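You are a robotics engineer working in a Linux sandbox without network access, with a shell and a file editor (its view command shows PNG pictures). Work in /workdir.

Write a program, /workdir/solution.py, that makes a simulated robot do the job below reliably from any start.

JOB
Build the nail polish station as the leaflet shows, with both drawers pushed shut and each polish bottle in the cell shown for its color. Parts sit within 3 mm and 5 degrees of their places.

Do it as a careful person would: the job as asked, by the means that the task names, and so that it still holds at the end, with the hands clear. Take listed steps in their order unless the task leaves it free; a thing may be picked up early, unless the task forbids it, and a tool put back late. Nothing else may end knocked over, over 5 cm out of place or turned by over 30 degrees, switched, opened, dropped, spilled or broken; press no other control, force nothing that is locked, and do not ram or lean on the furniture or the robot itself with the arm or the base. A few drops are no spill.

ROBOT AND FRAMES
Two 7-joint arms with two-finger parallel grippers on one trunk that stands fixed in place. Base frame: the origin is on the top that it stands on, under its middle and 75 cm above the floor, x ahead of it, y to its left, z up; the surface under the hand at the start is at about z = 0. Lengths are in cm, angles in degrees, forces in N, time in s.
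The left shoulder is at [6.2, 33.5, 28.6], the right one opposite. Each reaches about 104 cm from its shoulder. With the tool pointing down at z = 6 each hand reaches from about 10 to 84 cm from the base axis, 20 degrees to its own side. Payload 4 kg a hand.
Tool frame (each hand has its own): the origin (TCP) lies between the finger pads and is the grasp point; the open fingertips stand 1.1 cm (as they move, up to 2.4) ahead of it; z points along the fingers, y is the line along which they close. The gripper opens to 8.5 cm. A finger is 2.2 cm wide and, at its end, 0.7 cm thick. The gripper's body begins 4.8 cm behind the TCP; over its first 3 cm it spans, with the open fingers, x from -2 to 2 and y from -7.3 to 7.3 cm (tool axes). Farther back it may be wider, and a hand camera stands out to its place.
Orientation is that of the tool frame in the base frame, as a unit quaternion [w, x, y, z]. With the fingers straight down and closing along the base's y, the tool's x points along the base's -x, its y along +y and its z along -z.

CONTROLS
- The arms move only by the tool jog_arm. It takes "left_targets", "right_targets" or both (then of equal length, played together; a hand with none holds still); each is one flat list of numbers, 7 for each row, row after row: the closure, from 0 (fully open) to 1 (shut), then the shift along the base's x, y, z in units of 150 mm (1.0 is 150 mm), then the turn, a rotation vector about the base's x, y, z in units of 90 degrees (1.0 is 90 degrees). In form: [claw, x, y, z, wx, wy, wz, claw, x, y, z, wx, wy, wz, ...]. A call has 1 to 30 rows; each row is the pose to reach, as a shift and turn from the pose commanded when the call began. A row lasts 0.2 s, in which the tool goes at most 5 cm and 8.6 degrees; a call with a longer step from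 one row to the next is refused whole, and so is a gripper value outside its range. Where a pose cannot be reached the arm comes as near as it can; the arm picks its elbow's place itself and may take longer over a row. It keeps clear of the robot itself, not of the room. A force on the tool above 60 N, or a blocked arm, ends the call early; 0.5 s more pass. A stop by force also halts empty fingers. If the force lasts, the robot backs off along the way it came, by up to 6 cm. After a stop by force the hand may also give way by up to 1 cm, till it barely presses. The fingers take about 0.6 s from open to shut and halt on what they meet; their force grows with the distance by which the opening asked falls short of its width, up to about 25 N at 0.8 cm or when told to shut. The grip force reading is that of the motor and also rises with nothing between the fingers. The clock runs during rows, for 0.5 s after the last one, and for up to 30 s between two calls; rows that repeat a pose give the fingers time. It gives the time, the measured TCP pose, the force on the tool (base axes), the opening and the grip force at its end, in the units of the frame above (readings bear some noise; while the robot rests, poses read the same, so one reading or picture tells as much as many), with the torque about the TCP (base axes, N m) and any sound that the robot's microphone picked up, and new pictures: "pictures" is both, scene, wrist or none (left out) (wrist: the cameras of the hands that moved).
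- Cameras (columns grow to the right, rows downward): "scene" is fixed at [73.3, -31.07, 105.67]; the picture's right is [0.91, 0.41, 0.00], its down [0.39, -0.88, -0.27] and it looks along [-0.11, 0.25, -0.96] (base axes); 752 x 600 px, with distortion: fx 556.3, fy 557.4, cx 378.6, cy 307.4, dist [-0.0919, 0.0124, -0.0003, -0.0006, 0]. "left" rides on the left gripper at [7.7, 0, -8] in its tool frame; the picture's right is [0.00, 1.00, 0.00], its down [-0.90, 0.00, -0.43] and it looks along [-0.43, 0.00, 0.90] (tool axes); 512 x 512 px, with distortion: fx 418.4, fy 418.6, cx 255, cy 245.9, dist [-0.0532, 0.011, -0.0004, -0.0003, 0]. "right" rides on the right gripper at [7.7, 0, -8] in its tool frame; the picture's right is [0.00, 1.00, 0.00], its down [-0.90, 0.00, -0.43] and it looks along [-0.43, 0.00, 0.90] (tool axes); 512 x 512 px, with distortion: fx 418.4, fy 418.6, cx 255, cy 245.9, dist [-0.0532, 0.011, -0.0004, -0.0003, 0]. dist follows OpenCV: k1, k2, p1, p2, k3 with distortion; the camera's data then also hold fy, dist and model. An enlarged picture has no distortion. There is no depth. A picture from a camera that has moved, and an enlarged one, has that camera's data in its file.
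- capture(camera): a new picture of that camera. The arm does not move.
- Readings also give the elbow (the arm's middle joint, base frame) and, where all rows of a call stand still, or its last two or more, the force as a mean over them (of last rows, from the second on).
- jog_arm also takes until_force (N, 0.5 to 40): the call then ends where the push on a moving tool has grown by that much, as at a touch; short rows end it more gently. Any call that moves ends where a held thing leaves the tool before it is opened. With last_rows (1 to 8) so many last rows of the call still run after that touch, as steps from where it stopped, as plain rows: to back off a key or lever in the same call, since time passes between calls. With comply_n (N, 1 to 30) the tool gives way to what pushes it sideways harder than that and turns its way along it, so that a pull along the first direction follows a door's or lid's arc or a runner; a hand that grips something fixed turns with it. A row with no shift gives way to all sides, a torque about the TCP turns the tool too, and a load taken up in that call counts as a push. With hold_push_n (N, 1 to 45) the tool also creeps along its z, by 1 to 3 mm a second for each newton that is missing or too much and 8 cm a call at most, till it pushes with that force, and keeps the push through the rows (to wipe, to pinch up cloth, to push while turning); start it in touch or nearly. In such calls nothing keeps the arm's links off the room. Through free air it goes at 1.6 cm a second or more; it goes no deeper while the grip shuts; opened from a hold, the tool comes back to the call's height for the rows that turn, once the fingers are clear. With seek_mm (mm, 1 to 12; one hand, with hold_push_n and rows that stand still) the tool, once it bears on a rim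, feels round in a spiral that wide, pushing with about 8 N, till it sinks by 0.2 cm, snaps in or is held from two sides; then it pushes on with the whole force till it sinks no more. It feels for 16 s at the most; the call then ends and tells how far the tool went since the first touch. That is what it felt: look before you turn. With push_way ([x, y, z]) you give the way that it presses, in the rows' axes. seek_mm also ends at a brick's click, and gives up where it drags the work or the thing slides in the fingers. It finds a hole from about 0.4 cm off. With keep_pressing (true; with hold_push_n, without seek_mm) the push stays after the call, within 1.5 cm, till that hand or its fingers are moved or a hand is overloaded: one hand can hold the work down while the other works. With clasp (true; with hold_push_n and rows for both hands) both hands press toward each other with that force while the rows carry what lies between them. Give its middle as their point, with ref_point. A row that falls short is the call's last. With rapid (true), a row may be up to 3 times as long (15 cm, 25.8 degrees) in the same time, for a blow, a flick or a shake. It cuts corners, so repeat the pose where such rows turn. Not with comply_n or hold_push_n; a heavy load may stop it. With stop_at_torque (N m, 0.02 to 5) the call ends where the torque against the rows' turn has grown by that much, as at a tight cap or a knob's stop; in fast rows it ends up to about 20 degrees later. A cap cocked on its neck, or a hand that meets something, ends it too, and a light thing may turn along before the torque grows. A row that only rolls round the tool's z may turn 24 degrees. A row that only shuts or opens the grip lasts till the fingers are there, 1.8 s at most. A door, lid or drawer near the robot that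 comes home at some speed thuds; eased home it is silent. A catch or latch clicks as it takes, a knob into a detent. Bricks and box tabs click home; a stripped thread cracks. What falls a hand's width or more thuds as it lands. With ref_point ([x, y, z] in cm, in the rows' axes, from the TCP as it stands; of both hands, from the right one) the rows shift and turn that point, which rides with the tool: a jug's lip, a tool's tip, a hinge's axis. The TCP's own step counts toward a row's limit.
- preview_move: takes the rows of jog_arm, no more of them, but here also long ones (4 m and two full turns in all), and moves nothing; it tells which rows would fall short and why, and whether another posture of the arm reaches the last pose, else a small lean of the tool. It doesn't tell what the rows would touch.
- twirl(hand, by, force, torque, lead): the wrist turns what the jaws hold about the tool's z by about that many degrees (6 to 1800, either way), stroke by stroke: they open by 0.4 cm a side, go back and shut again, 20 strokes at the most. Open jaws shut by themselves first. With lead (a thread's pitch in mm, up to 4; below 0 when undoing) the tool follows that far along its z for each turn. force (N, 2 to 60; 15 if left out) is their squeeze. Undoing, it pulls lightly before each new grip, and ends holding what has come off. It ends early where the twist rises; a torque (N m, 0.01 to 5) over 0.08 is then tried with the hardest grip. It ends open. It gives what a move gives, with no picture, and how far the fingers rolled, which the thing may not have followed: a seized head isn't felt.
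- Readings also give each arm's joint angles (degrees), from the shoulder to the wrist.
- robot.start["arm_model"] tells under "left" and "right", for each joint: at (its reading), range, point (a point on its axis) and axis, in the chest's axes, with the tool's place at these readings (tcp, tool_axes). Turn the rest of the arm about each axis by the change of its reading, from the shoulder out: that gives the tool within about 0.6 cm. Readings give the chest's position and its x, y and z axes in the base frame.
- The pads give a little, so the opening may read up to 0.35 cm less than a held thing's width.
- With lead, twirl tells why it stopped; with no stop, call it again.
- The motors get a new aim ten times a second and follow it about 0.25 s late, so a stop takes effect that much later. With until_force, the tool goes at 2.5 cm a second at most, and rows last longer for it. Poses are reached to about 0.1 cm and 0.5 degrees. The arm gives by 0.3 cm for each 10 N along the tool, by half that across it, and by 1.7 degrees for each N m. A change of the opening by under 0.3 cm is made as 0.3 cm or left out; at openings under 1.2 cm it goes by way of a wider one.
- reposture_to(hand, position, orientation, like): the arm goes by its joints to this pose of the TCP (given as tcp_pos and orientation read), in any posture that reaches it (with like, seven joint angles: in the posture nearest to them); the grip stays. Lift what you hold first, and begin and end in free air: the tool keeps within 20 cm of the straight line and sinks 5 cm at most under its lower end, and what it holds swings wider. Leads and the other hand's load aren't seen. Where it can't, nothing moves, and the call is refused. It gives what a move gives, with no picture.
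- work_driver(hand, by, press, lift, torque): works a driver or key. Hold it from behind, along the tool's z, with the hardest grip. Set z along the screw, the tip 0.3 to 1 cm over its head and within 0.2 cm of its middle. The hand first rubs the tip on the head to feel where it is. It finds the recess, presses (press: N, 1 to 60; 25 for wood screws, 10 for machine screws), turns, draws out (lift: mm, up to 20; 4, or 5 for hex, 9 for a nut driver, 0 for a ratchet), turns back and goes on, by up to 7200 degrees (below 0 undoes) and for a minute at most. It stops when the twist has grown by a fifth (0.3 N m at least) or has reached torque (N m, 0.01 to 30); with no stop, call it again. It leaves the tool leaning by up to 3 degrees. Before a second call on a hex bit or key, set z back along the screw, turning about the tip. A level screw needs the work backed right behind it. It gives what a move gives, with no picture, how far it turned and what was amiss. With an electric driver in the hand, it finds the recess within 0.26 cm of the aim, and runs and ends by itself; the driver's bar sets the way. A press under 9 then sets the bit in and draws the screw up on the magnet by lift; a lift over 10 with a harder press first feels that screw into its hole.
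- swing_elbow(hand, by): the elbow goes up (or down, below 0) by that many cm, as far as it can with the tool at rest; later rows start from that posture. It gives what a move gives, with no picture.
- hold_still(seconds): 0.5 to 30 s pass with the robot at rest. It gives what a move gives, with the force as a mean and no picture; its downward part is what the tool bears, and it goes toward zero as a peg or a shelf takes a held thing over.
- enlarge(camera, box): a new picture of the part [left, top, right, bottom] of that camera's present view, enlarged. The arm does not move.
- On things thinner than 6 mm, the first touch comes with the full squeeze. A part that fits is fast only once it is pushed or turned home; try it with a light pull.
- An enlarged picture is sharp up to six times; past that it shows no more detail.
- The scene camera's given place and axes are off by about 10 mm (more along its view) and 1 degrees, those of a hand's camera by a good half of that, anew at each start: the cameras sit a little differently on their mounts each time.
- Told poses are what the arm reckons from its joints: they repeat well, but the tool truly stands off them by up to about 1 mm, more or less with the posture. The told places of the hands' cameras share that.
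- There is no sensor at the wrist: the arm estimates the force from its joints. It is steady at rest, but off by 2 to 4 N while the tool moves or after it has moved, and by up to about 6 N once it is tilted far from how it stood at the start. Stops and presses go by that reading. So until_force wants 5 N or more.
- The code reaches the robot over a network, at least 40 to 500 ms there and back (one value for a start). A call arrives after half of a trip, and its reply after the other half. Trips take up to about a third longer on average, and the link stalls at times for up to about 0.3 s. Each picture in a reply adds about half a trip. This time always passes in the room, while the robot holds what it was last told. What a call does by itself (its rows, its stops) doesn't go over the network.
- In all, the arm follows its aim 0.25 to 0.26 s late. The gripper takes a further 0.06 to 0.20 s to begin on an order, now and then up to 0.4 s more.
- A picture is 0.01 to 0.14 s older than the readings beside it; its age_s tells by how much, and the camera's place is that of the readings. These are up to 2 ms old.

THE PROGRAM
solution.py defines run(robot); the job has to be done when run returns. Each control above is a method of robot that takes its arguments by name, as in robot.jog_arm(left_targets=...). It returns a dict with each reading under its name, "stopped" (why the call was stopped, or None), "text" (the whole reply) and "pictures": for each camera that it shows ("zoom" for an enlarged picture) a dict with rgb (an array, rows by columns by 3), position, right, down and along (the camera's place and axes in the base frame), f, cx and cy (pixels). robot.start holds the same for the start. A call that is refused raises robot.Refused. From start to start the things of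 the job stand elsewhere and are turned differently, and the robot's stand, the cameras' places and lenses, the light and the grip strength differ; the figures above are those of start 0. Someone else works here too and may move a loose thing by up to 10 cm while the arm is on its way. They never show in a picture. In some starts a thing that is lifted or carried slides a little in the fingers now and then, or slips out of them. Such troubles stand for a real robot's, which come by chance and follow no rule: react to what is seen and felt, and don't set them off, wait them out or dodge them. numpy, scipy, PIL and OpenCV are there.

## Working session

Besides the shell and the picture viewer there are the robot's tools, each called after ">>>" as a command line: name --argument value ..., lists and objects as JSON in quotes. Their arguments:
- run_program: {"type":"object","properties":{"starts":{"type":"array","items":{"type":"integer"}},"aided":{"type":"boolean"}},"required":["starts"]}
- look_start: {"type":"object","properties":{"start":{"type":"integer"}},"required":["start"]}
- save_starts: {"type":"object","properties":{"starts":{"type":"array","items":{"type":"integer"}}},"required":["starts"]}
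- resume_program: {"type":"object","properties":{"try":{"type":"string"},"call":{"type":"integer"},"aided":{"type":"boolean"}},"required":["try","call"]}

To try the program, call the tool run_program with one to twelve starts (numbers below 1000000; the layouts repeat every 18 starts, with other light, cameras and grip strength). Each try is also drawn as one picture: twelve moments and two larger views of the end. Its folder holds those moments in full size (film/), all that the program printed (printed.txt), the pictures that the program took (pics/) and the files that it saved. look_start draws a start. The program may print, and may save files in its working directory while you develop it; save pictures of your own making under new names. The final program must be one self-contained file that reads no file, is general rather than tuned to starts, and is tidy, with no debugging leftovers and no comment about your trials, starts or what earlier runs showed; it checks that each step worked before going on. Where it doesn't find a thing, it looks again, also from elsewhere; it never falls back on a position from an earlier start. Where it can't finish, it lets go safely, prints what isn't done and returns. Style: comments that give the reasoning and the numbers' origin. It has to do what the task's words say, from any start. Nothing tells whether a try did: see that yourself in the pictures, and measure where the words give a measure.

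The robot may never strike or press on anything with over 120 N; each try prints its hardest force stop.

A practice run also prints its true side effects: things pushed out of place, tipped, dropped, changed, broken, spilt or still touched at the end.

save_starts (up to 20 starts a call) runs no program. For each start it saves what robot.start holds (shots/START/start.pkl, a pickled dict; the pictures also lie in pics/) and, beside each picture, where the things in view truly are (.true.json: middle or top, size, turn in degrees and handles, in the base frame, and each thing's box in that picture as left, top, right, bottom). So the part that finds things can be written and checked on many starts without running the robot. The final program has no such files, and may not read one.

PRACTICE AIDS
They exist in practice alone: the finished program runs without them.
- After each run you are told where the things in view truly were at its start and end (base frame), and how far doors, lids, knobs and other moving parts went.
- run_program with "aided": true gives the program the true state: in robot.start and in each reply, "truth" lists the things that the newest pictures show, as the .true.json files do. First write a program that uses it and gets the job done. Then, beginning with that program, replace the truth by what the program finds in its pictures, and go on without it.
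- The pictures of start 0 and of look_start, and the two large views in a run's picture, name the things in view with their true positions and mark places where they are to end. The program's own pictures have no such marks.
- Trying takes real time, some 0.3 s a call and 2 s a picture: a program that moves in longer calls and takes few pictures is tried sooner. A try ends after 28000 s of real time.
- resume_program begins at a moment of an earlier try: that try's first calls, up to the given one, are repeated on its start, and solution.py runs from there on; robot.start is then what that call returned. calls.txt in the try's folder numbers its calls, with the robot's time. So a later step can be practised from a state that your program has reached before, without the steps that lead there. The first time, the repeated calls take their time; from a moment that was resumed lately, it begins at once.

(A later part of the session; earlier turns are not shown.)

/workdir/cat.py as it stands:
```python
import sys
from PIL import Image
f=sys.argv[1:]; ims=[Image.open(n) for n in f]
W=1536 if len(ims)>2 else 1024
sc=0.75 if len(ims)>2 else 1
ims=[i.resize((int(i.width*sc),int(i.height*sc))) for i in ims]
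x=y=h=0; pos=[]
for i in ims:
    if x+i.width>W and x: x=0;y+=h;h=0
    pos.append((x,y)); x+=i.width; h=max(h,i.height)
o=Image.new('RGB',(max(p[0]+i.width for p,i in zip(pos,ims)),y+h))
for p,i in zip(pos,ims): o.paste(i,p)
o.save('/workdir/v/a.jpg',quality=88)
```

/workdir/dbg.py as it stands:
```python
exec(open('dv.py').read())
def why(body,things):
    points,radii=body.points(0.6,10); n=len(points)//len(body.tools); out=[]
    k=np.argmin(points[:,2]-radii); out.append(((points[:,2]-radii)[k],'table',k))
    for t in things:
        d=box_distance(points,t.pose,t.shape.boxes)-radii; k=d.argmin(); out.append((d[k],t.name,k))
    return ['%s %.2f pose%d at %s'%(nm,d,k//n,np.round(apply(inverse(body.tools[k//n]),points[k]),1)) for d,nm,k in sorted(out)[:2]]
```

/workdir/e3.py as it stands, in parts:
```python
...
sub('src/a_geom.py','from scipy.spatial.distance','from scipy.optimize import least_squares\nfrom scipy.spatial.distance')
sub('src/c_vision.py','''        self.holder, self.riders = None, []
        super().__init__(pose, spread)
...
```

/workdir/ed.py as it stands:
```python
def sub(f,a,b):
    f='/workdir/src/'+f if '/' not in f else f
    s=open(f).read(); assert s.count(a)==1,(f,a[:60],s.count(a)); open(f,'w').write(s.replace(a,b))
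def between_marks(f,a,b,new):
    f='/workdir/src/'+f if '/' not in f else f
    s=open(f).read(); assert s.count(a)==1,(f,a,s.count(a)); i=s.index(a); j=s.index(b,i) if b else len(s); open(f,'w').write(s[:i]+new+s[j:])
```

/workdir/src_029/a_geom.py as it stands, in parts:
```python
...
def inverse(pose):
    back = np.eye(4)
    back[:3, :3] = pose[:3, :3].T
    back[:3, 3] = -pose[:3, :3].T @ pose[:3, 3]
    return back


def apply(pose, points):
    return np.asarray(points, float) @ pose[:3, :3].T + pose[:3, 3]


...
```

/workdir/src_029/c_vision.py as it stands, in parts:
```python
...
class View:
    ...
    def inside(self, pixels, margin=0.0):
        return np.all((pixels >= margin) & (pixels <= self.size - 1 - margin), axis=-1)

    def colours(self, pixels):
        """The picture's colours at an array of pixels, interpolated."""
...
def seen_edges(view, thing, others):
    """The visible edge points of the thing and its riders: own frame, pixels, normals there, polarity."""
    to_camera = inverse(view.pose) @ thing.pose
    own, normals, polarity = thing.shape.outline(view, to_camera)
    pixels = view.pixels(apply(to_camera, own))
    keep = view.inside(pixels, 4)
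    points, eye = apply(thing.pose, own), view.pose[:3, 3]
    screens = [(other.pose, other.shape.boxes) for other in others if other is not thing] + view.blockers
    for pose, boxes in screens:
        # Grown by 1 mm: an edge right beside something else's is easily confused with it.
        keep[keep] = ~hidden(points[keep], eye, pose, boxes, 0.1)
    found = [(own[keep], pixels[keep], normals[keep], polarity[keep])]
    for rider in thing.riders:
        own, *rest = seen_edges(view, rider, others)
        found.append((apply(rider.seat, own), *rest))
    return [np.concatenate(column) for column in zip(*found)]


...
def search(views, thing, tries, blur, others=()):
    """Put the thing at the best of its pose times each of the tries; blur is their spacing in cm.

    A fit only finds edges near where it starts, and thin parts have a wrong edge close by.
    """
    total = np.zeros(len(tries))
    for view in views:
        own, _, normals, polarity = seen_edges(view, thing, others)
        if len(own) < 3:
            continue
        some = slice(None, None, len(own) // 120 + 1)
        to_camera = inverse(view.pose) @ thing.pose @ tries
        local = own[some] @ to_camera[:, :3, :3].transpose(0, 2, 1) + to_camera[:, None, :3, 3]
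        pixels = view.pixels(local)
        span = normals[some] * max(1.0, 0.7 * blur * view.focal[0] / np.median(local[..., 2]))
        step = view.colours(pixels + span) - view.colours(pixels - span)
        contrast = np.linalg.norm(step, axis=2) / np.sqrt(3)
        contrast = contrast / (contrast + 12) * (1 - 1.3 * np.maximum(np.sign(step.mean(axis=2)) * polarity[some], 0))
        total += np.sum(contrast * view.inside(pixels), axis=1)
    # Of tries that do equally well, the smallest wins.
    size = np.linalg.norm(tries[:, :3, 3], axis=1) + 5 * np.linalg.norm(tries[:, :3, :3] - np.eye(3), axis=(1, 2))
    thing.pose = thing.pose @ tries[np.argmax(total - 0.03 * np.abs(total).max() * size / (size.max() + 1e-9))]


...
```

>>> run_program --starts '[9,10,11,12,13,14,15,16,17,1,5,6]'

```text
start 9: the program ran to its end; ended at 1300 s after 706 calls; force stops 0; side effects: none; picture: runs/029_start9/film.png
truly, at the start (base frame, cm): station base middle [59.7, -4.0, 0.9], turned -145.0 degrees; short panel middle [81.2, -29.1, 3.1], turned 135.0 degrees; short panel middle [75.5, -23.5, 3.1], turned 135.0 degrees; short panel middle [69.9, -17.8, 3.1], turned 135.0 degrees; long panel middle [68.2, -27.9, 3.1], turned 135.0 degrees; bamboo tray middle [20.3, 10.8, 2.8], turned 137.0 degrees; small drawer middle [40.1, 12.3, 2.7], turned 56.0 degrees; small drawer middle [30.3, 22.0, 2.7], turned 134.0 degrees; long divider middle [65.4, -30.8, 1.9], turned 135.0 degrees; short divider middle [78.3, -26.3, 1.9], turned 135.0 degrees; short divider middle [72.7, -20.6, 1.9], turned 135.0 degrees; short divider middle [67.0, -15.0, 1.9], turned 135.0 degrees; polish bottle middle [80.7, -12.0, 4.8], turned 127.0 degrees; polish bottle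 middle [35.2, 31.0, 4.4], turned 134.0 degrees; polish bottle middle [43.9, 25.9, 4.4], turned -140.0 degrees; polish bottle middle [90.1, -22.6, 4.8], turned -168.0 degrees
truly, at the end (base frame, cm): station base middle [59.7, -4.0, 0.9], turned -145.0 degrees; short panel middle [52.7, -9.1, 3.5], turned -145.0 degrees; short panel middle [67.1, 1.0, 3.5], turned 35.0 degrees; short panel middle [59.9, -4.1, 3.5], turned -145.0 degrees; bamboo tray middle [60.3, -4.5, 7.8], turned -145.0 degrees; small drawer middle [63.2, -1.1, 3.7], turned -145.0 degrees; small drawer middle [56.0, -6.1, 3.7], turned -145.0 degrees; long divider middle [59.7, -3.6, 8.3], turned -145.0 degrees; short divider middle [56.2, -6.1, 8.3], turned -145.0 degrees; short divider middle [59.7, -3.7, 8.3], turned -145.0 degrees; short divider middle [63.2, -1.2, 8.3], turned -145.0 degrees; polish bottle middle [63.7, 1.7, 10.4], turned 103.0 degrees; polish bottle middle [60.3, -0.7, 10.4], turned 121.0 degrees; polish bottle middle [56.8, -3.1, 10.4], turned -90.0 degrees; polish bottle middle [53.4, -5.6, 10.4], turned -178.0 degrees; polish bottle middle [66.1, -1.7, 10.4], turned -127.0 degrees
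the right panel: the right arm was stopped: stopped in row 5 (right hand): the held thing left the tool; the commanded pose is now the measured one
the long divider: no grip on the long divider suits both where it is and where it goes
DONE real 2191 cpu 236

start 10: the program ran to its end; ended at 720 s after 345 calls; force stops 0; side effects: none; picture: runs/029_start10/film.png
truly, at the start (base frame, cm): station base middle [53.8, -3.7, 0.9], turned 150.0 degrees; short panel middle [81.2, -29.1, 3.1], turned 135.0 degrees; short panel middle [75.5, -23.5, 3.1], turned 135.0 degrees; short panel middle [69.9, -17.8, 3.1], turned 135.0 degrees; long panel middle [68.2, -27.9, 3.1], turned 135.0 degrees; bamboo tray middle [19.4, 5.6, 2.8], turned -131.0 degrees; small drawer middle [44.9, 21.5, 2.7], turned 143.0 degrees; small drawer middle [30.3, 21.8, 2.7], turned 135.0 degrees; long divider middle [65.4, -30.8, 1.9], turned 135.0 degrees; short divider middle [78.3, -26.3, 1.9], turned 135.0 degrees; short divider middle [72.7, -20.6, 1.9], turned 135.0 degrees; short divider middle [67.0, -15.0, 1.9], turned 135.0 degrees; polish bottle middle [78.6, -13.3, 4.8], turned 135.0 degrees; polish bottle middle [16.4, 27.1, 1.7], turned -135.0 degrees; polish bottle middle [28.7, 33.8, 3.6], turned 99.0 degrees; polish bottle middle [87.1, -21.8, 4.8], turned 135.0 degrees
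truly, at the end (base frame, cm): station base middle [48.7, -10.4, 0.9], turned 152.0 degrees; short panel middle [40.8, -6.5, 3.5], turned 152.0 degrees; bamboo tray middle [48.4, -11.1, 7.8], turned 152.0 degrees; small drawer middle [52.8, -12.1, 3.7], turned 152.0 degrees; small drawer middle [45.1, -8.1, 3.7], turned 152.0 degrees; long divider middle [65.4, -30.8, 1.9], turned 135.0 degrees; short divider middle [78.3, -26.3, 1.9], turned 135.0 degrees; short divider middle [72.7, -20.6, 1.9], turned 135.0 degrees; short divider middle [67.0, -15.0, 1.9], turned 135.0 degrees; polish bottle middle [78.6, -13.3, 4.8], turned 135.0 degrees; polish bottle middle [16.4, 27.1, 1.7], turned -135.0 degrees; polish bottle middle [28.7, 33.8, 3.6], turned 99.0 degrees; polish bottle middle [87.1, -21.8, 4.8], turned 135.0 degrees; polish bottle middle [37.3, 29.4, 4.4], turned 60.0 degrees; polish bottle middle [70.7, -7.9, 4.8], turned 38.0 degrees; polish bottle middle [55.0, 11.1, 1.7], turned -135.0 degrees
room for the drawers: the base met something as it was dragged
room for the drawers: the base met something as it was dragged
the long divider: no grip on the long divider suits both where it is and where it goes
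the long divider: no grip on the long divider suits both where it is and where it goes
the long divider: no grip on the long divider suits both where it is and where it goes
the long divider: no grip on the long divider suits both where it is and where it goes
the long divider: no grip on the long divider suits both where it is and where it goes
the long divider: no grip on the long divider suits both where it is and where it goes
the long divider: no grip on the long divider suits both where it is and where it goes
the long divider: no grip on the long divider suits both where it is and where it goes
the long divider: no grip on the long divider suits both where it is and where it goes
the long divider: no grip on the long divider suits both where it is and where it goes
FAILED the long divider real 1202 cpu 161

start 11: the program did not end by itself; ended at 95 s after 28 calls; force stops 0; side effects: none; picture: runs/029_start11/film.png
truly, at the start (base frame, cm): station base middle [44.7, 3.3, 0.9], turned -13.0 degrees; short panel middle [74.1, -22.1, 3.1], turned 135.0 degrees; short panel middle [68.4, -16.4, 3.1], turned 135.0 degrees; short panel middle [62.8, -10.7, 3.1], turned 135.0 degrees; long panel middle [61.2, -20.9, 3.1], turned 135.0 degrees; bamboo tray middle [17.8, 15.0, 2.8], turned 135.0 degrees; small drawer middle [31.6, 20.3, 2.7], turned 135.0 degrees; small drawer middle [23.1, 28.8, 2.7], turned 135.0 degrees; long divider middle [58.3, -23.7, 1.9], turned 135.0 degrees; short divider middle [71.3, -19.2, 1.9], turned 135.0 degrees; short divider middle [65.6, -13.6, 1.9], turned 135.0 degrees; short divider middle [60.0, -7.9, 1.9], turned 135.0 degrees; polish bottle middle [71.6, -6.2, 4.8], turned 135.0 degrees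; polish bottle middle [27.9, 37.8, 4.4], turned 135.0 degrees; polish bottle middle [22.6, 42.7, 3.6], turned -109.0 degrees; polish bottle middle [82.5, -20.3, 3.6], turned -79.0 degrees
truly, at the end (base frame, cm): station base middle [44.7, 3.3, 0.9], turned -13.0 degrees; short panel middle [74.1, -22.1, 3.1], turned 135.0 degrees; short panel middle [68.4, -16.4, 3.1], turned 135.0 degrees; short panel middle [62.8, -10.7, 3.1], turned 135.0 degrees; long panel middle [61.2, -20.9, 3.1], turned 135.0 degrees; bamboo tray middle [17.8, 15.0, 2.8], turned 135.0 degrees; small drawer middle [31.6, 20.3, 2.7], turned 135.0 degrees; small drawer middle [23.1, 28.8, 2.7], turned 135.0 degrees; long divider middle [58.3, -23.7, 1.9], turned 135.0 degrees; short divider middle [71.3, -19.2, 1.9], turned 135.0 degrees; short divider middle [65.6, -13.6, 1.9], turned 135.0 degrees; short divider middle [60.0, -7.9, 1.9], turned 135.0 degrees; polish bottle middle [71.6, -6.2, 4.8], turned 135.0 degrees; polish bottle middle [27.9, 37.8, 4.4], turned 135.0 degrees; polish bottle middle [22.6, 42.7, 3.6], turned -109.0 degrees; polish bottle middle [82.5, -20.3, 3.6], turned -79.0 degrees

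start 12: the program ran to its end; ended at 772 s after 342 calls; force stops 0; side effects: none; picture: runs/029_start12/film.png
truly, at the start (base frame, cm): station base middle [52.5, -6.0, 0.9], turned -117.0 degrees; short panel middle [81.2, -29.1, 3.1], turned 135.0 degrees; short panel middle [75.5, -23.5, 3.1], turned 135.0 degrees; short panel middle [69.9, -17.8, 3.1], turned 135.0 degrees; long panel middle [68.2, -27.9, 3.1], turned 135.0 degrees; bamboo tray middle [24.2, 7.9, 2.8], turned 136.0 degrees; small drawer middle [37.9, 13.5, 2.7], turned 136.0 degrees; small drawer middle [29.2, 21.8, 2.7], turned 136.0 degrees; long divider middle [65.4, -30.8, 1.9], turned 135.0 degrees; short divider middle [78.3, -26.3, 1.9], turned 135.0 degrees; short divider middle [72.7, -20.6, 1.9], turned 135.0 degrees; short divider middle [67.0, -15.0, 1.9], turned 135.0 degrees; polish bottle middle [78.6, -13.3, 4.8], turned 135.0 degrees; polish bottle middle [35.1, 31.1, 4.4], turned 100.0 degrees; polish bottle middle [42.5, 24.2, 4.4], turned 14.0 degrees; polish bottle middle [92.6, -27.0, 3.6], turned 171.0 degrees
truly, at the end (base frame, cm): station base middle [52.5, -6.0, 0.9], turned -117.0 degrees; short panel middle [48.7, -13.9, 3.5], turned -117.0 degrees; short panel middle [56.6, 1.8, 3.5], turned -117.0 degrees; short panel middle [52.7, -6.1, 3.5], turned 63.0 degrees; bamboo tray middle [53.1, -6.3, 7.8], turned -117.0 degrees; small drawer middle [54.1, -1.9, 3.7], turned -117.0 degrees; small drawer middle [50.1, -9.8, 3.7], turned -117.0 degrees; long divider middle [65.4, -30.8, 1.9], turned 135.0 degrees; short divider middle [78.3, -26.3, 1.9], turned 135.0 degrees; short divider middle [72.7, -20.6, 1.9], turned 135.0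 degrees; short divider middle [67.0, -15.0, 1.9], turned 135.0 degrees; polish bottle middle [78.6, -13.3, 4.8], turned 135.0 degrees; polish bottle middle [35.1, 31.1, 4.4], turned 100.0 degrees; polish bottle middle [42.5, 24.2, 4.4], turned 14.0 degrees; polish bottle middle [92.6, -27.0, 3.6], turned 171.0 degrees; polish bottle middle [20.7, 32.1, 1.7], turned 48.0 degrees
the second drawer: the base is not where it should show in the pictures
the second drawer: the base is not where it should show in the pictures
the second drawer: the base is not where it should show in the pictures
the long divider: no grip on the long divider suits both where it is and where it goes
the long divider: no grip on the long divider suits both where it is and where it goes
the long divider: no grip on the long divider suits both where it is and where it goes
the long divider: no grip on the long divider suits both where it is and where it goes
the long divider: no grip on the long divider suits both where it is and where it goes
the long divider: no grip on the long divider suits both where it is and where it goes
the long divider: no grip on the long divider suits both where it is and where it goes
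the long divider: no grip on the long divider suits both where it is and where it goes
the long divider: no grip on the long divider suits both where it is and where it goes
the long divider: no grip on the long divider suits both where it is and where it goes
FAILED the long divider real 1348 cpu 169

start 13: the program ran to its end; ended at 198 s after 77 calls; force stops 0; side effects: none; picture: runs/029_start13/film.png
truly, at the start (base frame, cm): station base middle [46.0, -5.4, 0.9], turned -24.0 degrees; short panel middle [51.8, -43.0, 3.1], turned 90.0 degrees; short panel middle [51.8, -35.0, 3.1], turned 90.0 degrees; short panel middle [51.8, -27.0, 3.1], turned 90.0 degrees; long panel middle [43.5, -33.0, 3.1], turned 90.0 degrees; bamboo tray middle [32.0, 29.3, 2.8], turned -177.0 degrees; small drawer middle [51.7, 17.0, 2.7], turned 90.0 degrees; small drawer middle [49.3, 33.5, 2.7], turned -91.0 degrees; long divider middle [39.5, -33.0, 1.9], turned 90.0 degrees; short divider middle [51.8, -39.0, 1.9], turned 90.0 degrees; short divider middle [51.8, -31.0, 1.9], turned 90.0 degrees; short divider middle [51.8, -23.0, 1.9], turned 90.0 degrees; polish bottle middle [61.2, -30.0, 4.8], turned 90.0 degrees; polish bottle middle [61.9, 40.6, 1.7], turned 1.0 degrees; polish bottle middle [63.1, 17.4, 4.4], turned 147.0 degrees; polish bottle middle [51.3, -52.5, 1.7], turned -1.0 degrees
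truly, at the end (base frame, cm): station base middle [46.0, -5.4, 0.9], turned -24.0 degrees; short panel middle [51.8, -43.0, 3.1], turned 90.0 degrees; short panel middle [51.8, -35.0, 3.1], turned 90.0 degrees; short panel middle [51.9, -29.0, 2.5], turned 90.0 degrees; long panel middle [43.5, -33.0, 3.1], turned 90.0 degrees; bamboo tray middle [32.0, 29.3, 2.8], turned -177.0 degrees; small drawer middle [51.7, 17.0, 2.7], turned 90.0 degrees; small drawer middle [49.3, 33.5, 2.7], turned -91.0 degrees; long divider middle [39.5, -33.0, 1.9], turned 90.0 degrees; short divider middle [51.8, -39.0, 1.9], turned 90.0 degrees; short divider middle [51.8, -31.1, 1.9], turned 90.0 degrees; short divider middle [51.8, -23.0, 1.9], turned 90.0 degrees; polish bottle middle [61.2, -30.0, 4.8], turned 90.0 degrees; polish bottle middle [61.9, 40.6, 1.7], turned 1.0 degrees; polish bottle middle [63.1, 17.4, 4.4], turned 147.0 degrees; polish bottle middle [51.3, -52.5, 1.7], turned -1.0 degrees
the middle panel: the right arm was stopped: stopped in row 6 (right hand): the held thing left the tool; the commanded pose is now the measured one
the middle panel: no grip on the short panel suits both where it is and where it goes
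the middle panel: no grip on the short panel suits both where it is and where it goes
the middle panel: no grip on the short panel suits both where it is and where it goes
the middle panel: no grip on the short panel suits both where it is and where it goes
the middle panel: no grip on the short panel suits both where it is and where it goes
the middle panel: no grip on the short panel suits both where it is and where it goes
the middle panel: no grip on the short panel suits both where it is and where it goes
the middle panel: no grip on the short panel suits both where it is and where it goes
the middle panel: no grip on the short panel suits both where it is and where it goes
FAILED the middle panel real 331 cpu 64

start 14: the program ran to its end; ended at 1098 s after 528 calls; force stops 0; side effects: none; picture: runs/029_start14/film.png
truly, at the start (base frame, cm): station base middle [54.8, -6.7, 0.9], turned 23.0 degrees; short panel middle [51.8, -43.0, 3.1], turned 90.0 degrees; short panel middle [51.8, -35.0, 3.1], turned 90.0 degrees; short panel middle [51.8, -27.0, 3.1], turned 90.0 degrees; long panel middle [43.5, -33.0, 3.1], turned 90.0 degrees; bamboo tray middle [31.1, 30.6, 2.8], turned -18.0 degrees; small drawer middle [50.2, 18.2, 2.7], turned 93.0 degrees; small drawer middle [49.5, 30.2, 2.7], turned 93.0 degrees; long divider middle [39.5, -33.0, 1.9], turned 90.0 degrees; short divider middle [51.8, -39.0, 1.9], turned 90.0 degrees; short divider middle [51.8, -31.0, 1.9], turned 90.0 degrees; short divider middle [51.8, -23.0, 1.9], turned 90.0 degrees; polish bottle middle [61.2, -30.0, 4.8], turned 90.0 degrees; polish bottle middle [59.1, 33.7, 4.4], turned 93.0 degrees; polish bottle middle [62.3, 21.2, 4.4], turned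 127.0 degrees; polish bottle middle [61.2, -42.0, 4.8], turned 90.0 degrees
truly, at the end (base frame, cm): station base middle [52.1, -0.8, 0.9], turned 23.0 degrees; short panel middle [60.2, 2.7, 3.5], turned -157.0 degrees; long panel middle [50.0, 4.4, 3.5], turned 23.0 degrees; bamboo tray middle [51.9, -0.1, 7.8], turned 22.0 degrees; small drawer middle [56.4, 0.5, 3.7], turned 23.0 degrees; small drawer middle [48.3, -2.9, 3.7], turned 23.0 degrees; long divider middle [52.3, -1.0, 8.3], turned -158.0 degrees; short divider middle [56.3, 0.6, 8.3], turned -158.0 degrees; short divider middle [52.3, -1.0, 8.3], turned -158.0 degrees; short divider middle [48.4, -2.7, 8.3], turned -158.0 degrees; polish bottle middle [61.2, -30.0, 4.8], turned 90.0 degrees; polish bottle middle [59.1, 33.7, 4.4], turned 93.0 degrees; polish bottle middle [62.3, 21.2, 4.4], turned 127.0 degrees; polish bottle middle [61.2, -42.0, 4.8], turned 90.0 degrees; polish bottle middle [45.7, -1.5, 10.4], turned 89.0 degrees; polish bottle middle [49.7, 0.1, 10.4], turned -155.0 degrees
room for the drawers: the short panel does not sit in its place
the purple bottle: no grip on the purple bottle suits both where it is and where it goes
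the purple bottle: no grip on the purple bottle suits both where it is and where it goes
the purple bottle: no grip on the purple bottle suits both where it is and where it goes
the purple bottle: no grip on the purple bottle suits both where it is and where it goes
the purple bottle: no grip on the purple bottle suits both where it is and where it goes
the purple bottle: no grip on the purple bottle suits both where it is and where it goes
the purple bottle: no grip on the purple bottle suits both where it is and where it goes
the purple bottle: no grip on the purple bottle suits both where it is and where it goes
the purple bottle: no grip on the purple bottle suits both where it is and where it goes
the purple bottle: no grip on the purple bottle suits both where it is and where it goes
FAILED the purple bottle real 1833 cpu 211

start 15: the program ran to its end; ended at 1336 s after 873 calls; force stops 0; side effects: none; picture: runs/029_start15/film.png
truly, at the start (base frame, cm): station base middle [57.8, 0.8, 0.9], turned 70.0 degrees; short panel middle [81.2, -29.1, 3.1], turned 135.0 degrees; short panel middle [75.5, -23.5, 3.1], turned 135.0 degrees; short panel middle [69.9, -17.8, 3.1], turned 135.0 degrees; long panel middle [68.2, -27.9, 3.1], turned 135.0 degrees; bamboo tray middle [18.5, 9.8, 2.8], turned 145.0 degrees; small drawer middle [37.9, 16.4, 2.7], turned -39.0 degrees; small drawer middle [30.3, 22.2, 2.7], turned 140.0 degrees; long divider middle [65.4, -30.8, 1.9], turned 135.0 degrees; short divider middle [78.3, -26.3, 1.9], turned 135.0 degrees; short divider middle [72.7, -20.6, 1.9], turned 135.0 degrees; short divider middle [67.0, -15.0, 1.9], turned 135.0 degrees; polish bottle middle [85.4, -16.0, 4.8], turned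 58.0 degrees; polish bottle middle [24.7, 35.4, 1.7], turned -126.0 degrees; polish bottle middle [43.5, 24.0, 4.4], turned 140.0 degrees; polish bottle middle [87.1, -21.8, 4.8], turned 135.0 degrees
truly, at the end (base frame, cm): station base middle [57.7, 0.8, 0.9], turned 86.0 degrees; short panel middle [81.2, -29.1, 3.1], turned 135.0 degrees; short panel middle [75.5, -23.5, 3.1], turned 135.0 degrees; short panel middle [57.6, 0.8, 3.5], turned 86.0 degrees; long panel middle [68.2, -27.9, 3.1], turned 135.0 degrees; bamboo tray middle [18.5, 9.8, 2.8], turned 145.0 degrees; small drawer middle [37.9, 16.4, 2.7], turned -39.0 degrees; small drawer middle [30.3, 22.2, 2.7], turned 140.0 degrees; long divider middle [65.4, -30.8, 1.9], turned 135.0 degrees; short divider middle [78.3, -26.3, 1.9], turned 135.0 degrees; short divider middle [72.7, -20.6, 1.9], turned 135.0 degrees; short divider middle [67.0, -15.0, 1.9], turned 135.0 degrees; polish bottle middle [85.4, -16.0, 4.8], turned 58.0 degrees; polish bottle middle [24.7, 35.4, 1.7], turned -126.0 degrees; polish bottle middle [43.5, 24.0, 4.4], turned 140.0 degrees; polish bottle middle [87.1, -21.8, 4.8], turned 135.0 degrees
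room for the drawers: the base is not where it should show in the pictures
the middle panel: the base is nowhere to be seen
the middle panel: the base is nowhere to be seen
the middle panel: the base is nowhere to be seen
the middle panel: the base is nowhere to be seen
the middle panel: the base is nowhere to be seen
the middle panel: the base is nowhere to be seen
the middle panel: the base is nowhere to be seen
the middle panel: the base is nowhere to be seen
the middle panel: the base is nowhere to be seen
the middle panel: the base is nowhere to be seen
FAILED the middle panel real 2077 cpu 590

start 16: the program ran to its end; ended at 421 s after 201 calls; force stops 0; side effects: side panel is still touched; picture: runs/029_start16/film.png
truly, at the start (base frame, cm): station base middle [54.7, -2.4, 0.9], turned -18.0 degrees; short panel middle [81.2, -29.1, 3.1], turned 135.0 degrees; short panel middle [75.5, -23.5, 3.1], turned 135.0 degrees; short panel middle [69.9, -17.8, 3.1], turned 135.0 degrees; long panel middle [68.2, -27.9, 3.1], turned 135.0 degrees; bamboo tray middle [18.4, 6.8, 2.8], turned 44.0 degrees; small drawer middle [38.7, 13.2, 2.7], turned 135.0 degrees; small drawer middle [30.2, 21.7, 2.7], turned 135.0 degrees; long divider middle [65.4, -30.8, 1.9], turned 135.0 degrees; short divider middle [78.3, -26.3, 1.9], turned 135.0 degrees; short divider middle [72.7, -20.6, 1.9], turned 135.0 degrees; short divider middle [67.0, -15.0, 1.9], turned 135.0 degrees; polish bottle middle [78.6, -13.3, 4.8], turned 135.0 degrees; polish bottle middle [29.6, 39.5, 1.7], turned -130.0 degrees; polish bottle middle [43.5, 22.3, 4.4], turned 135.0 degrees; polish bottle middle [88.0, -35.2, 1.7], turned -137.0 degrees
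truly, at the end (base frame, cm): station base middle [54.7, -2.4, 0.9], turned -31.0 degrees; short panel middle [81.2, -29.2, 3.1], turned 135.0 degrees; short panel middle [47.2, 2.4, 17.3], turned 147.0 degrees; short panel middle [54.8, -2.2, 3.5], turned 148.0 degrees; long panel middle [68.2, -27.9, 3.1], turned 135.0 degrees; bamboo tray middle [18.4, 6.8, 2.8], turned 44.0 degrees; small drawer middle [38.7, 13.2, 2.7], turned 135.0 degrees; small drawer middle [30.2, 21.7, 2.7], turned 135.0 degrees; long divider middle [65.4, -30.8, 1.9], turned 135.0 degrees; short divider middle [78.3, -26.3, 1.9], turned 135.0 degrees; short divider middle [72.7, -20.7, 1.9], turned 135.0 degrees; short divider middle [67.0, -15.0, 1.9], turned 135.0 degrees; polish bottle middle [78.6, -13.3, 4.8], turned 135.0 degrees; polish bottle middle [29.6, 39.5, 1.7], turned -130.0 degrees; polish bottle middle [43.5, 22.3, 4.4], turned 135.0 degrees; polish bottle middle [88.0, -35.2, 1.7], turned -137.0 degrees
the left panel: the short panel is not where it should show in the pictures
the left panel: the short panel is not where it should show in the pictures
the left panel: the short panel is not where it should show in the pictures
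the left panel: there is no place to lay the short panel
the left panel: the short panel is not where it should show in the pictures
the left panel: the short panel is not where it should show in the pictures
the left panel: there is no place to lay the short panel
the left panel: the short panel is not where it should show in the pictures
the left panel: the short panel is not where it should show in the pictures
the left panel: there is no place to lay the short panel
there is no place to lay the short panel
FAILED the left panel real 636 cpu 62

start 17: the program ran to its end; ended at 1827 s after 976 calls; force stops 0; side effects: none; picture: runs/029_start17/film.png
truly, at the start (base frame, cm): station base middle [49.5, -2.6, 0.9], turned 20.0 degrees; short panel middle [51.8, -43.0, 3.1], turned 90.0 degrees; short panel middle [51.8, -35.0, 3.1], turned 90.0 degrees; short panel middle [51.8, -27.0, 3.1], turned 90.0 degrees; long panel middle [43.5, -33.0, 3.1], turned 90.0 degrees; bamboo tray middle [38.2, 23.0, 2.8], turned 90.0 degrees; small drawer middle [51.7, 17.0, 2.7], turned 90.0 degrees; small drawer middle [52.3, 36.7, 2.6], turned 22.0 degrees; long divider middle [39.5, -33.0, 1.9], turned 90.0 degrees; short divider middle [51.8, -39.0, 1.9], turned 90.0 degrees; short divider middle [51.8, -31.0, 1.9], turned 90.0 degrees; short divider middle [51.8, -23.0, 1.9], turned 90.0 degrees; polish bottle middle [61.2, -30.0, 4.8], turned 90.0 degrees; polish bottle middle [61.5, 32.0, 4.4], turned 90.0 degrees; polish bottle middle [61.5, 20.0, 4.4], turned 90.0 degrees; polish bottle middle [43.2, -45.1, 4.8], turned 36.0 degrees
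truly, at the end (base frame, cm): station base middle [46.9, 0.3, 0.9], turned 7.0 degrees; short panel middle [55.7, 1.6, 3.5], turned -173.0 degrees; long panel middle [46.2, 5.8, 3.5], turned -173.0 degrees; bamboo tray middle [46.9, 1.0, 7.8], turned 7.0 degrees; small drawer middle [42.6, -0.7, 3.7], turned 7.0 degrees; small drawer middle [51.4, 0.4, 3.7], turned 7.0 degrees; long divider middle [47.1, 0.0, 8.3], turned -173.0 degrees; short divider middle [51.3, 0.6, 8.3], turned -173.0 degrees; short divider middle [47.1, 0.1, 8.3], turned -173.0 degrees; short divider middle [42.9, -0.5, 8.3], turned -173.0 degrees; polish bottle middle [41.0, -2.8, 10.4], turned 142.0 degrees; polish bottle middle [45.2, -2.3, 10.4], turned 51.0 degrees; polish bottle middle [49.4, -1.8, 10.4], turned 36.0 degrees; polish bottle middle [53.7, -1.2, 10.4], turned 163.0 degrees; polish bottle middle [40.5, 1.4, 10.4], turned 81.0 degrees; polish bottle middle [44.8, 1.9, 10.4], turned -32.0 degrees
the long divider: no grip on the long divider suits both where it is and where it goes
the left divider: the short divider is not where it should show in the pictures
the left divider: the short divider is not where it should show in the pictures
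the left divider: the short divider is not where it should show in the pictures
the left divider: the right arm was stopped: stopped in row 5 (right hand): the held thing left the tool; the commanded pose is now the measured one
the middle divider: the short divider is not where it should show in the pictures
the middle divider: the short divider is not where it should show in the pictures
the middle divider: the short divider is not where it should show in the pictures
DONE real 3094 cpu 318

start 1: the program ran to its end; ended at 1309 s after 691 calls; force stops 0; side effects: none; picture: runs/029_start1/film.png
truly, at the start (base frame, cm): station base middle [48.9, -4.7, 0.9], turned 70.0 degrees; short panel middle [81.2, -29.1, 3.1], turned 135.0 degrees; short panel middle [75.5, -23.5, 3.1], turned 135.0 degrees; short panel middle [69.9, -17.8, 3.1], turned 135.0 degrees; long panel middle [68.2, -27.9, 3.1], turned 135.0 degrees; bamboo tray middle [24.7, 8.1, 2.8], turned 137.0 degrees; small drawer middle [38.4, 13.9, 2.7], turned 137.0 degrees; small drawer middle [29.6, 22.1, 2.7], turned 137.0 degrees; long divider middle [65.4, -30.8, 1.9], turned 135.0 degrees; short divider middle [78.3, -26.3, 1.9], turned 135.0 degrees; short divider middle [72.7, -20.6, 1.9], turned 135.0 degrees; short divider middle [67.0, -15.0, 1.9], turned 135.0 degrees; polish bottle middle [78.6, -13.3, 4.8], turned 135.0 degrees; polish bottle middle [36.4, 32.6, 4.4], turned -125.0 degrees; polish bottle middle [46.2, 20.0, 4.4], turned -32.0 degrees; polish bottle middle [81.4, -35.0, 3.6], turned 139.0 degrees
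truly, at the end (base frame, cm): station base middle [47.7, -4.3, 0.9], turned 70.0 degrees; long panel middle [42.5, -2.4, 3.5], turned -110.0 degrees; bamboo tray middle [47.1, -4.0, 7.8], turned 70.0 degrees; small drawer middle [46.6, -8.6, 3.7], turned 70.0 degrees; small drawer middle [49.6, -0.4, 3.7], turned 70.0 degrees; long divider middle [48.1, -4.3, 8.3], turned 70.0 degrees; short divider middle [49.5, -0.3, 8.3], turned -110.0 degrees; short divider middle [48.1, -4.3, 8.3], turned 70.0 degrees; short divider middle [46.6, -8.3, 8.3], turned 70.0 degrees; polish bottle middle [48.0, -11.0, 10.4], turned 115.0 degrees; polish bottle middle [49.2, -7.0, 10.4], turned 139.0 degrees; polish bottle middle [50.7, -3.1, 10.4], turned -97.0 degrees; polish bottle middle [52.2, 0.9, 10.4], turned 119.0 degrees; polish bottle middle [43.9, -9.5, 10.4], turned -167.0 degrees; polish bottle middle [45.4, -5.6, 10.4], turned -91.0 degrees; polish bottle middle [46.8, -1.6, 10.4], turned 7.0 degrees
the teal bottle: no grip on the teal bottle suits both where it is and where it goes
the purple bottle: no grip on the purple bottle suits both where it is and where it goes
DONE real 2215 cpu 242

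start 5: the program did not end by itself; ended at 93 s after 27 calls; force stops 0; side effects: none; picture: runs/029_start5/film.png
truly, at the start (base frame, cm): station base middle [47.6, -3.5, 0.9], turned 91.0 degrees; short panel middle [51.8, -43.0, 3.1], turned 90.0 degrees; short panel middle [51.8, -35.0, 3.1], turned 90.0 degrees; short panel middle [51.8, -27.0, 3.1], turned 90.0 degrees; long panel middle [43.5, -33.0, 3.1], turned 90.0 degrees; bamboo tray middle [35.7, 32.4, 2.8], turned -102.0 degrees; small drawer middle [51.7, 17.0, 2.7], turned 90.0 degrees; small drawer middle [51.7, 29.0, 2.7], turned 90.0 degrees; long divider middle [39.5, -33.0, 1.9], turned 90.0 degrees; short divider middle [51.8, -39.0, 1.9], turned 90.0 degrees; short divider middle [51.8, -31.0, 1.9], turned 90.0 degrees; short divider middle [51.8, -23.0, 1.9], turned 90.0 degrees; polish bottle middle [61.2, -30.0, 4.8], turned 90.0 degrees; polish bottle middle [64.2, 32.6, 4.4], turned 94.0 degrees; polish bottle middle [59.0, 39.1, 3.6], turned 140.0 degrees; polish bottle middle [61.2, -42.0, 4.8], turned 90.0 degrees
truly, at the end (base frame, cm): station base middle [47.6, -3.5, 0.9], turned 91.0 degrees; short panel middle [51.8, -43.0, 3.1], turned 90.0 degrees; short panel middle [51.8, -35.0, 3.1], turned 90.0 degrees; short panel middle [51.8, -27.0, 3.1], turned 90.0 degrees; long panel middle [43.5, -33.0, 3.1], turned 90.0 degrees; bamboo tray middle [35.7, 32.4, 2.8], turned -102.0 degrees; small drawer middle [51.7, 17.0, 2.7], turned 90.0 degrees; small drawer middle [51.7, 29.0, 2.7], turned 90.0 degrees; long divider middle [39.5, -33.0, 1.9], turned 90.0 degrees; short divider middle [51.8, -39.0, 1.9], turned 90.0 degrees; short divider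 middle [51.8, -31.0, 1.9], turned 90.0 degrees; short divider middle [51.8, -23.0, 1.9], turned 90.0 degrees; polish bottle middle [61.2, -30.0, 4.8], turned 90.0 degrees; polish bottle middle [64.2, 32.6, 4.4], turned 94.0 degrees; polish bottle middle [59.0, 39.1, 3.6], turned 140.0 degrees; polish bottle middle [61.2, -42.0, 4.8], turned 90.0 degrees

start 6: the program did not end by itself; ended at 49 s after 17 calls; force stops 0; side effects: none; picture: runs/029_start6/film.png
truly, at the start (base frame, cm): station base middle [46.6, -1.2, 0.9], turned 35.0 degrees; short panel middle [74.1, -22.1, 3.1], turned 135.0 degrees; short panel middle [68.4, -16.4, 3.1], turned 135.0 degrees; short panel middle [62.8, -10.7, 3.1], turned 135.0 degrees; long panel middle [61.2, -20.9, 3.1], turned 135.0 degrees; bamboo tray middle [17.8, 15.0, 2.8], turned 135.0 degrees; small drawer middle [31.6, 20.3, 2.7], turned 135.0 degrees; small drawer middle [25.0, 30.5, 2.7], turned 126.0 degrees; long divider middle [58.3, -23.7, 1.9], turned 135.0 degrees; short divider middle [71.3, -19.2, 1.9], turned 135.0 degrees; short divider middle [65.6, -13.6, 1.9], turned 135.0 degrees; short divider middle [60.0, -7.9, 1.9], turned 135.0 degrees; polish bottle middle [71.6, -6.2, 4.8], turned 135.0 degrees; polish bottle middle [15.2, 32.7, 3.6], turned -27.0 degrees; polish bottle middle [39.7, 29.3, 4.4], turned 91.0 degrees; polish bottle middle [87.8, -21.4, 1.7], turned 43.0 degrees
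truly, at the end (base frame, cm): station base middle [46.6, -1.2, 0.9], turned 35.0 degrees; short panel middle [74.1, -22.1, 3.1], turned 135.0 degrees; short panel middle [68.4, -16.4, 3.1], turned 135.0 degrees; short panel middle [62.8, -10.7, 3.1], turned 135.0 degrees; long panel middle [61.2, -20.9, 3.1], turned 135.0 degrees; bamboo tray middle [17.8, 15.0, 2.8], turned 135.0 degrees; small drawer middle [31.6, 20.3, 2.7], turned 135.0 degrees; small drawer middle [25.0, 30.5, 2.7], turned 126.0 degrees; long divider middle [58.3, -23.7, 1.9], turned 135.0 degrees; short divider middle [71.3, -19.2, 1.9], turned 135.0 degrees; short divider middle [65.6, -13.6, 1.9], turned 135.0 degrees; short divider middle [60.0, -7.9, 1.9], turned 135.0 degrees; polish bottle middle [71.6, -6.2, 4.8], turned 135.0 degrees; polish bottle middle [15.2, 32.7, 3.6], turned -27.0 degrees; polish bottle middle [39.7, 29.3, 4.4], turned 91.0 degrees; polish bottle middle [87.8, -21.4, 1.7], turned 43.0 degrees
```

```bash
cd /workdir; for s in 11 5 6; do echo == $s; ls runs/029_start$s | tr '\n' ' '; tail -5 runs/029_start$s/printed.txt; tail -3 runs/029_start$s/calls.txt; tail -3 runs/029_start$s/trace.txt; done; df -h /workdir | tail -1; dmesg 2>/dev/null | tail
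```

```text
== 11
calls.txt film film.png pics printed.txt solution.py tr trace.txt 26 90.3 s capture
27 94.2 s reposture_to
28 94.6 s capture
4 c18 t53 seen base 0.97
5 c18 t53 seen base 1.0
6 c18 t53 calibrate base [-0.51 0.41 -0.52 0.27 -0.49 0.48] [44.75 3.21 0.18 -0.07 0.19 -12.89] [1 0.85 1 0.96 0.97 0.96 1 0.94]
== 5
calls.txt film film.png pics printed.txt solution.py tr trace.txt 25 88.7 s capture
26 92.5 s reposture_to
27 92.8 s capture
4 c17 t52 seen base 0.97
5 c17 t52 seen base 1.0
6 c17 t52 calibrate base [-0.01 -0.45 -1.43 0.31 1.09 -0.05] [47.66 -3.43 0.07 0.09 0.16 91.44] [1 0.92 1 0.92 0.99 0.92 1 0.92]
== 6
calls.txt film film.png pics printed.txt solution.py tr trace.txt 15 45.0 s capture
16 48.6 s reposture_to
17 48.9 s capture
2 c17 t48 seen base 1.0
3 c17 t48 seen base 1.0
4 c17 t48 seen base 1.0
/dev/vda        252G  7.0G   75G   9% /
```

```bash
cd /workdir && python - <<'E'
exec(open('ed.py').read())
sub('c_vision.py','''        to_camera = inverse(view.pose) @ thing.pose @ tries
        local = own[some] @ to_camera[:, :3, :3].transpose(0, 2, 1) + to_camera[:, None, :3, 3]
        pixels = view.pixels(local)
        span = normals[some] * max(1.0, 0.7 * blur * view.focal[0] / np.median(local[..., 2]))
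        step = view.colours(pixels + span) - view.colours(pixels - span)
        contrast = np.linalg.norm(step, axis=2) / np.sqrt(3)
        contrast = contrast / (contrast + 12) * (1 - 1.3 * np.maximum(np.sign(step.mean(axis=2)) * polarity[some], 0))
        total += np.sum(contrast * view.inside(pixels), axis=1)
''','''        to_camera = inverse(view.pose) @ thing.pose
        span = normals[some] * max(1.0, 0.7 * blur * view.focal[0] / np.median(apply(to_camera, own)[:, 2]))
        for first in range(0, len(tries), 1000):    # in batches, to spare memory
            batch = to_camera @ tries[first:first + 1000]
            pixels = view.pixels(own[some] @ batch[:, :3, :3].transpose(0, 2, 1) + batch[:, None, :3, 3])
            step = view.colours(pixels + span) - view.colours(pixels - span)
            contrast = np.linalg.norm(step, axis=2) / np.sqrt(3)
            wrong_way = np.maximum(np.sign(step.mean(axis=2)) * polarity[some], 0)
            total[first:first + 1000] += np.sum(contrast / (contrast + 12) * (1 - 1.3 * wrong_way) * view.inside(pixels), axis=1)
''')
E
grep -v " seen \| bottle [a-z]* bottle" runs/029_start16/trace.txt | cut -c1-220 | tail -42 | head -32; ls runs/029_start16/tr | tr '\n' ' '
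```

```text
86 c93 t208 approach short panel 0.28 0.06
87 c96 t214 grip short panel 0.61 0.6
88 c107 t235 measure short panel [-0.17 0.04 -0.08 -0.23 -0.36 0.01] [-0.05 -0.12 -0.08 0.12 -0.1 0.09]
89 c107 t235 confirm short panel [0.28 0.91] [117 146]
90 c108 t235 trouble  the short panel is not where it should show in the pictures
91 c108 t235 CK  trouble
92 c115 t252 settle base 0.99 696
93 c121 t264 measure short panel [-0.18 0.06 -0.03 -0.28 -0.48 0.1] [-0.07 -0.12 -0.11 0.12 -0.11 0.08]
94 c121 t264 confirm short panel [0.3 0.99] [118 145]
95 c122 t264 trouble  the short panel is not where it should show in the pictures
96 c122 t264 CK  trouble
97 c129 t280 settle base 1.0 696
98 c135 t292 measure short panel [-0.16 0.02 0.05 -0.47 -4.75 -0.14] [-0.11 -0.11 -0.09 0.12 -0.06 0.04]
99 c135 t292 confirm short panel [0.26 0.99] [91 148]
100 c136 t292 trouble  the short panel is not where it should show in the pictures
101 c136 t292 CK  trouble
102 c139 t298 trouble  there is no place to lay the short panel
103 c139 t298 CK  trouble
104 c145 t310 settle base 0.99 696
105 c151 t322 measure short panel [-0.13 0.04 0.06 -0.48 -4.57 -0.15] [-0.07 -0.11 -0.11 0.11 -0.06 0.05]
106 c151 t322 confirm short panel [0.27 0.99] [94 146]
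107 c152 t322 trouble  the short panel is not where it should show in the pictures
108 c152 t322 CK  trouble
109 c159 t338 settle base 1.0 696
110 c165 t350 measure short panel [-0.14 0.03 0.18 -0.24 -8.71 -0.31] [-0.05 -0.13 -0.03 0.15 -0.16 0.15]
111 c165 t350 confirm short panel [0.25 0.93] [93 151]
112 c166 t350 trouble  the short panel is not where it should show in the pictures
113 c166 t350 CK  trouble
114 c169 t356 trouble  there is no place to lay the short panel
115 c169 t356 CK  trouble
116 c175 t368 settle base 1.0 696
117 c181 t380 measure short panel [-0.11 0.03 0.31 -0.04 -13.07 -0.47] [-0.06 -0.12 -0.05 0.13 -0.15 0.16]
001_settle.jpg 006_calibrate.jpg 011_calibrate.jpg 012_rack.jpg 013_settle.jpg 014_settle.jpg 015_settle.jpg 049_settle.jpg 052_measure.jpg 056_measure.jpg 061_measure.jpg 066_measure.jpg 070_verify.jpg 076_settle.jpg 080_verify.jpg 085_settle.jpg 088_measure.jpg 090_trouble.jpg 092_settle.jpg 093_measure.jpg 095_trouble.jpg 097_settle.jpg 098_measure.jpg 100_trouble.jpg 102_trouble.jpg 104_settle.jpg 105_measure.jpg 107_trouble.jpg 109_settle.jpg 110_measure.jpg 112_trouble.jpg 114_trouble.jpg 116_settle.jpg 117_measure.jpg 119_trouble.jpg 121_settle.jpg 122_measure.jpg 124_trouble.jpg 126_trouble.jpg 
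```

View /workdir/runs/029_start16/tr/093_measure.jpg

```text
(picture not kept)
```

```bash
cd /workdir && grep " seen \|calibrate\| plan " runs/029_start16/trace.txt | cut -c1-220; grep -h calibrate runs/029_start*/trace.txt | cut -d' ' -f6- 
```

```text
2 c19 t49 seen base 1.0
3 c19 t49 seen base 1.0
4 c19 t49 seen base 0.97
5 c19 t49 seen base 1.0
6 c19 t49 calibrate base [-0.21 0.22 -0.22 0.08 -0.44 -0.17] [54.76 -2.46 0.07 -0.19 0.17 -17.8] [1 0.93 1 0.95 0.97 0.95 1 0.93]
7 c29 t88 seen base 1.0
8 c29 t88 seen base 1.0
9 c29 t88 seen base 1.0
10 c29 t88 seen base 1.0
11 c29 t88 calibrate base [0.32 0.64 1.21 0.17 -0.91 2.16] [54.68 -2.25 -0.11 0.57 0.2 -19.95] [0.86 0.93 0.88 1 0.98 1 0.88 0.99]
48 c45 t100 plan short panel right [0 -0 5.41 -180 0 0] 0.19
75 c73 t172 plan short panel left [-0 0 5.41 0 180 0] 0.0
84 c89 t202 plan short panel right [-2 -0 5.41 -180 0 0] 0.68
[0.07 -0.38 -1.11 0.11 0.19 0.98] [48.75 -4.67 0.05 0.33 0.15 70.15] [0.91 1 0.93 1 0.92 1 0.98 1]
[0.25 -0.46 -0.94 0.05 0.19 0.57] [48.82 -4.81 -0.05 0.12 0.15 70.1] [1 0.91 0.98 0.92 1 0.92 1 0.92]
[-0.17 0.12 -0.34 0.04 -0.16 0.23] [53.93 -3.83 0.06 0.09 -0.03 150.33] [1 0.94 1 0.95 1 0.95 1 0.96]
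[-0.05 0.09 0.47 -0.03 0.4 -0.41] [53.73 -3.82 -0.05 0.15 0.07 150.76] [1 0.98 1 0.99 1 0.99 0.89 0.99]
[-0.51 0.41 -0.52 0.27 -0.49 0.48] [44.75 3.21 0.18 -0.07 0.19 -12.89] [1 0.85 1 0.96 0.97 0.96 1 0.94]
[0.73 0.03 -1.45 -0.06 0.18 0.27] [52.34 -5.87 0.1 0.05 0.32 -116.59] [1 0.92 0.98 0.92 0.97 0.92 1 0.92]
[0.26 0.02 0.74 -0.2 -0.15 0.05] [52.45 -5.96 -0.09 0.02 0.21 -116.54] [1 0.97 1 1 0.98 0.98 1 1]
[-0.8 0.44 0.53 -0.54 -0.04 -0] [45.97 -5.28 0 0.05 0.05 -24.65] [1 1 1 0.99 0.94 1 1 1]
[0.18 0.01 -1.29 0.03 -0.16 0.42] [45.97 -5.3 -0.11 -0.04 0.12 -24.94] [0.8 0.94 0.9 0.96 0.94 0.96 1 0.96]
[0.19 -0.22 0.05 0.17 0.25 0.13] [54.94 -6.54 0.09 0.21 -0.07 23.02] [1 0.9 1 0.95 1 0.95 1 0.95]
[0.55 0.33 -0.11 -0.12 0.22 0.19] [54.76 -6.55 -0.03 0.24 -0.03 22.92] [1 0.95 1 0.96 1 0.96 1 0.94]
[-0.03 0.18 -0.92 -0.48 0.44 -0.35] [57.95 0.88 0.08 0.09 0.03 70.12] [0.99 0.89 0.98 0.92 1 0.92 1 0.92]
[-0.56 -0.01 -0.13 -0.63 0.08 -0.16] [57.89 0.94 -0.09 0 -0.16 70.08] [0.9 0.95 0.95 1 1 1 0.98 1]
[-0.21 0.22 -0.22 0.08 -0.44 -0.17] [54.76 -2.46 0.07 -0.19 0.17 -17.8] [1 0.93 1 0.95 0.97 0.95 1 0.93]
[0.32 0.64 1.21 0.17 -0.91 2.16] [54.68 -2.25 -0.11 0.57 0.2 -19.95] [0.86 0.93 0.88 1 0.98 1 0.88 0.99]
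[-0.29 0.07 -0.31 -0.17 1.34 0.9] [49.5 -2.67 0.03 -0.07 -0.05 19.01] [0.98 0.96 1 0.94 1 0.96 1 0.96]
[-0.3 0.31 0.83 0.16 0.11 0.54] [49.61 -2.59 -0.16 0.1 -0.07 19.5] [0.94 0.98 1 0.99 1 0.98 0.98 0.99]
[-0.01 -0.45 -1.43 0.31 1.09 -0.05] [47.66 -3.43 0.07 0.09 0.16 91.44] [1 0.92 1 0.92 0.99 0.92 1 0.92]
[0.22 -0.29 -0.97 0.55 0.34 -0.24] [59.66 -4.17 0.02 -0.15 0.17 -145.17] [1 0.97 0.98 1 1 1 1 0.93]
[0.35 0.25 0.58 0.1 0.09 -1.29] [59.85 -4.17 -0.07 0.06 -0.23 -144.56] [1 0.91 0.98 1 0.95 0.99 0.83 1]
```

```bash
cd /workdir && python cat.py runs/029_start16/tr/006_calibrate.jpg runs/029_start16/tr/011_calibrate.jpg; python -c "
from PIL import Image
print(Image.open('v/a.jpg').size, Image.open('runs/029_start16/tr/006_calibrate.jpg').size)"
```

```text
(1536, 2048) (1536, 1024)
```

View /workdir/runs/029_start16/tr/011_calibrate.jpg

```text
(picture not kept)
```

```bash
cd /workdir && cat t17.py; ls runs/029_start16/pics | head -40 | tr '\n' ' '
```

```text
exec(open('dbg.py').read())
def TRACE(tag,t,v,*a,**k): print(np.round(a[0],2),end=' ' if tag=='seen' else '\n')
class H: pass
for s in range(1,9):
    run=f'026_start{s}'; tr=[l for l in open(f'runs/{run}/trace.txt') if 'calibrate' in l]
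    import re
    for side,l in zip(('left','right'),tr[:2] if s!=5 else tr[:1]):
        fs=sorted(glob.glob(f'runs/{run}/pics/*_{side}.png')); fs=[f for f in fs if not os.path.basename(f).startswith('000')][:4]
        vec=np.array(re.findall(r'\[([^\]]*)\]',l)[1].split(),float)
        j=object.__new__(Surveyor); j.base=Thing('base',BASE,shift(vec[0]+1.5,vec[1]-1)@turn('z',vec[5]+1)); h=H(); h.mount=Estimate(np.eye(4),[.6]*6)
        print(s,side,end=' '); print('' if j.fit_mount(h,[pic(run,os.path.basename(f)[:-4]) for f in fs]) else 'BAD',end='')
000_left.json 000_left.png 000_right.json 000_right.png 000_scene.json 000_scene.png 009_scene.json 009_scene.png 010_scene.json 010_scene.png 011_zoom.json 011_zoom.png 017_left.json 017_left.png 019_left.json 019_left.png 022_left.json 022_left.png 024_left.json 024_left.png 030_right.json 030_right.png 032_right.json 032_right.png 035_right.json 035_right.png 037_right.json 037_right.png 041_scene.json 041_scene.png 042_zoom.json 042_zoom.png 043_zoom.json 043_zoom.png 044_zoom.json 044_zoom.png 046_zoom.json 046_zoom.png 047_zoom.json 047_zoom.png 
```

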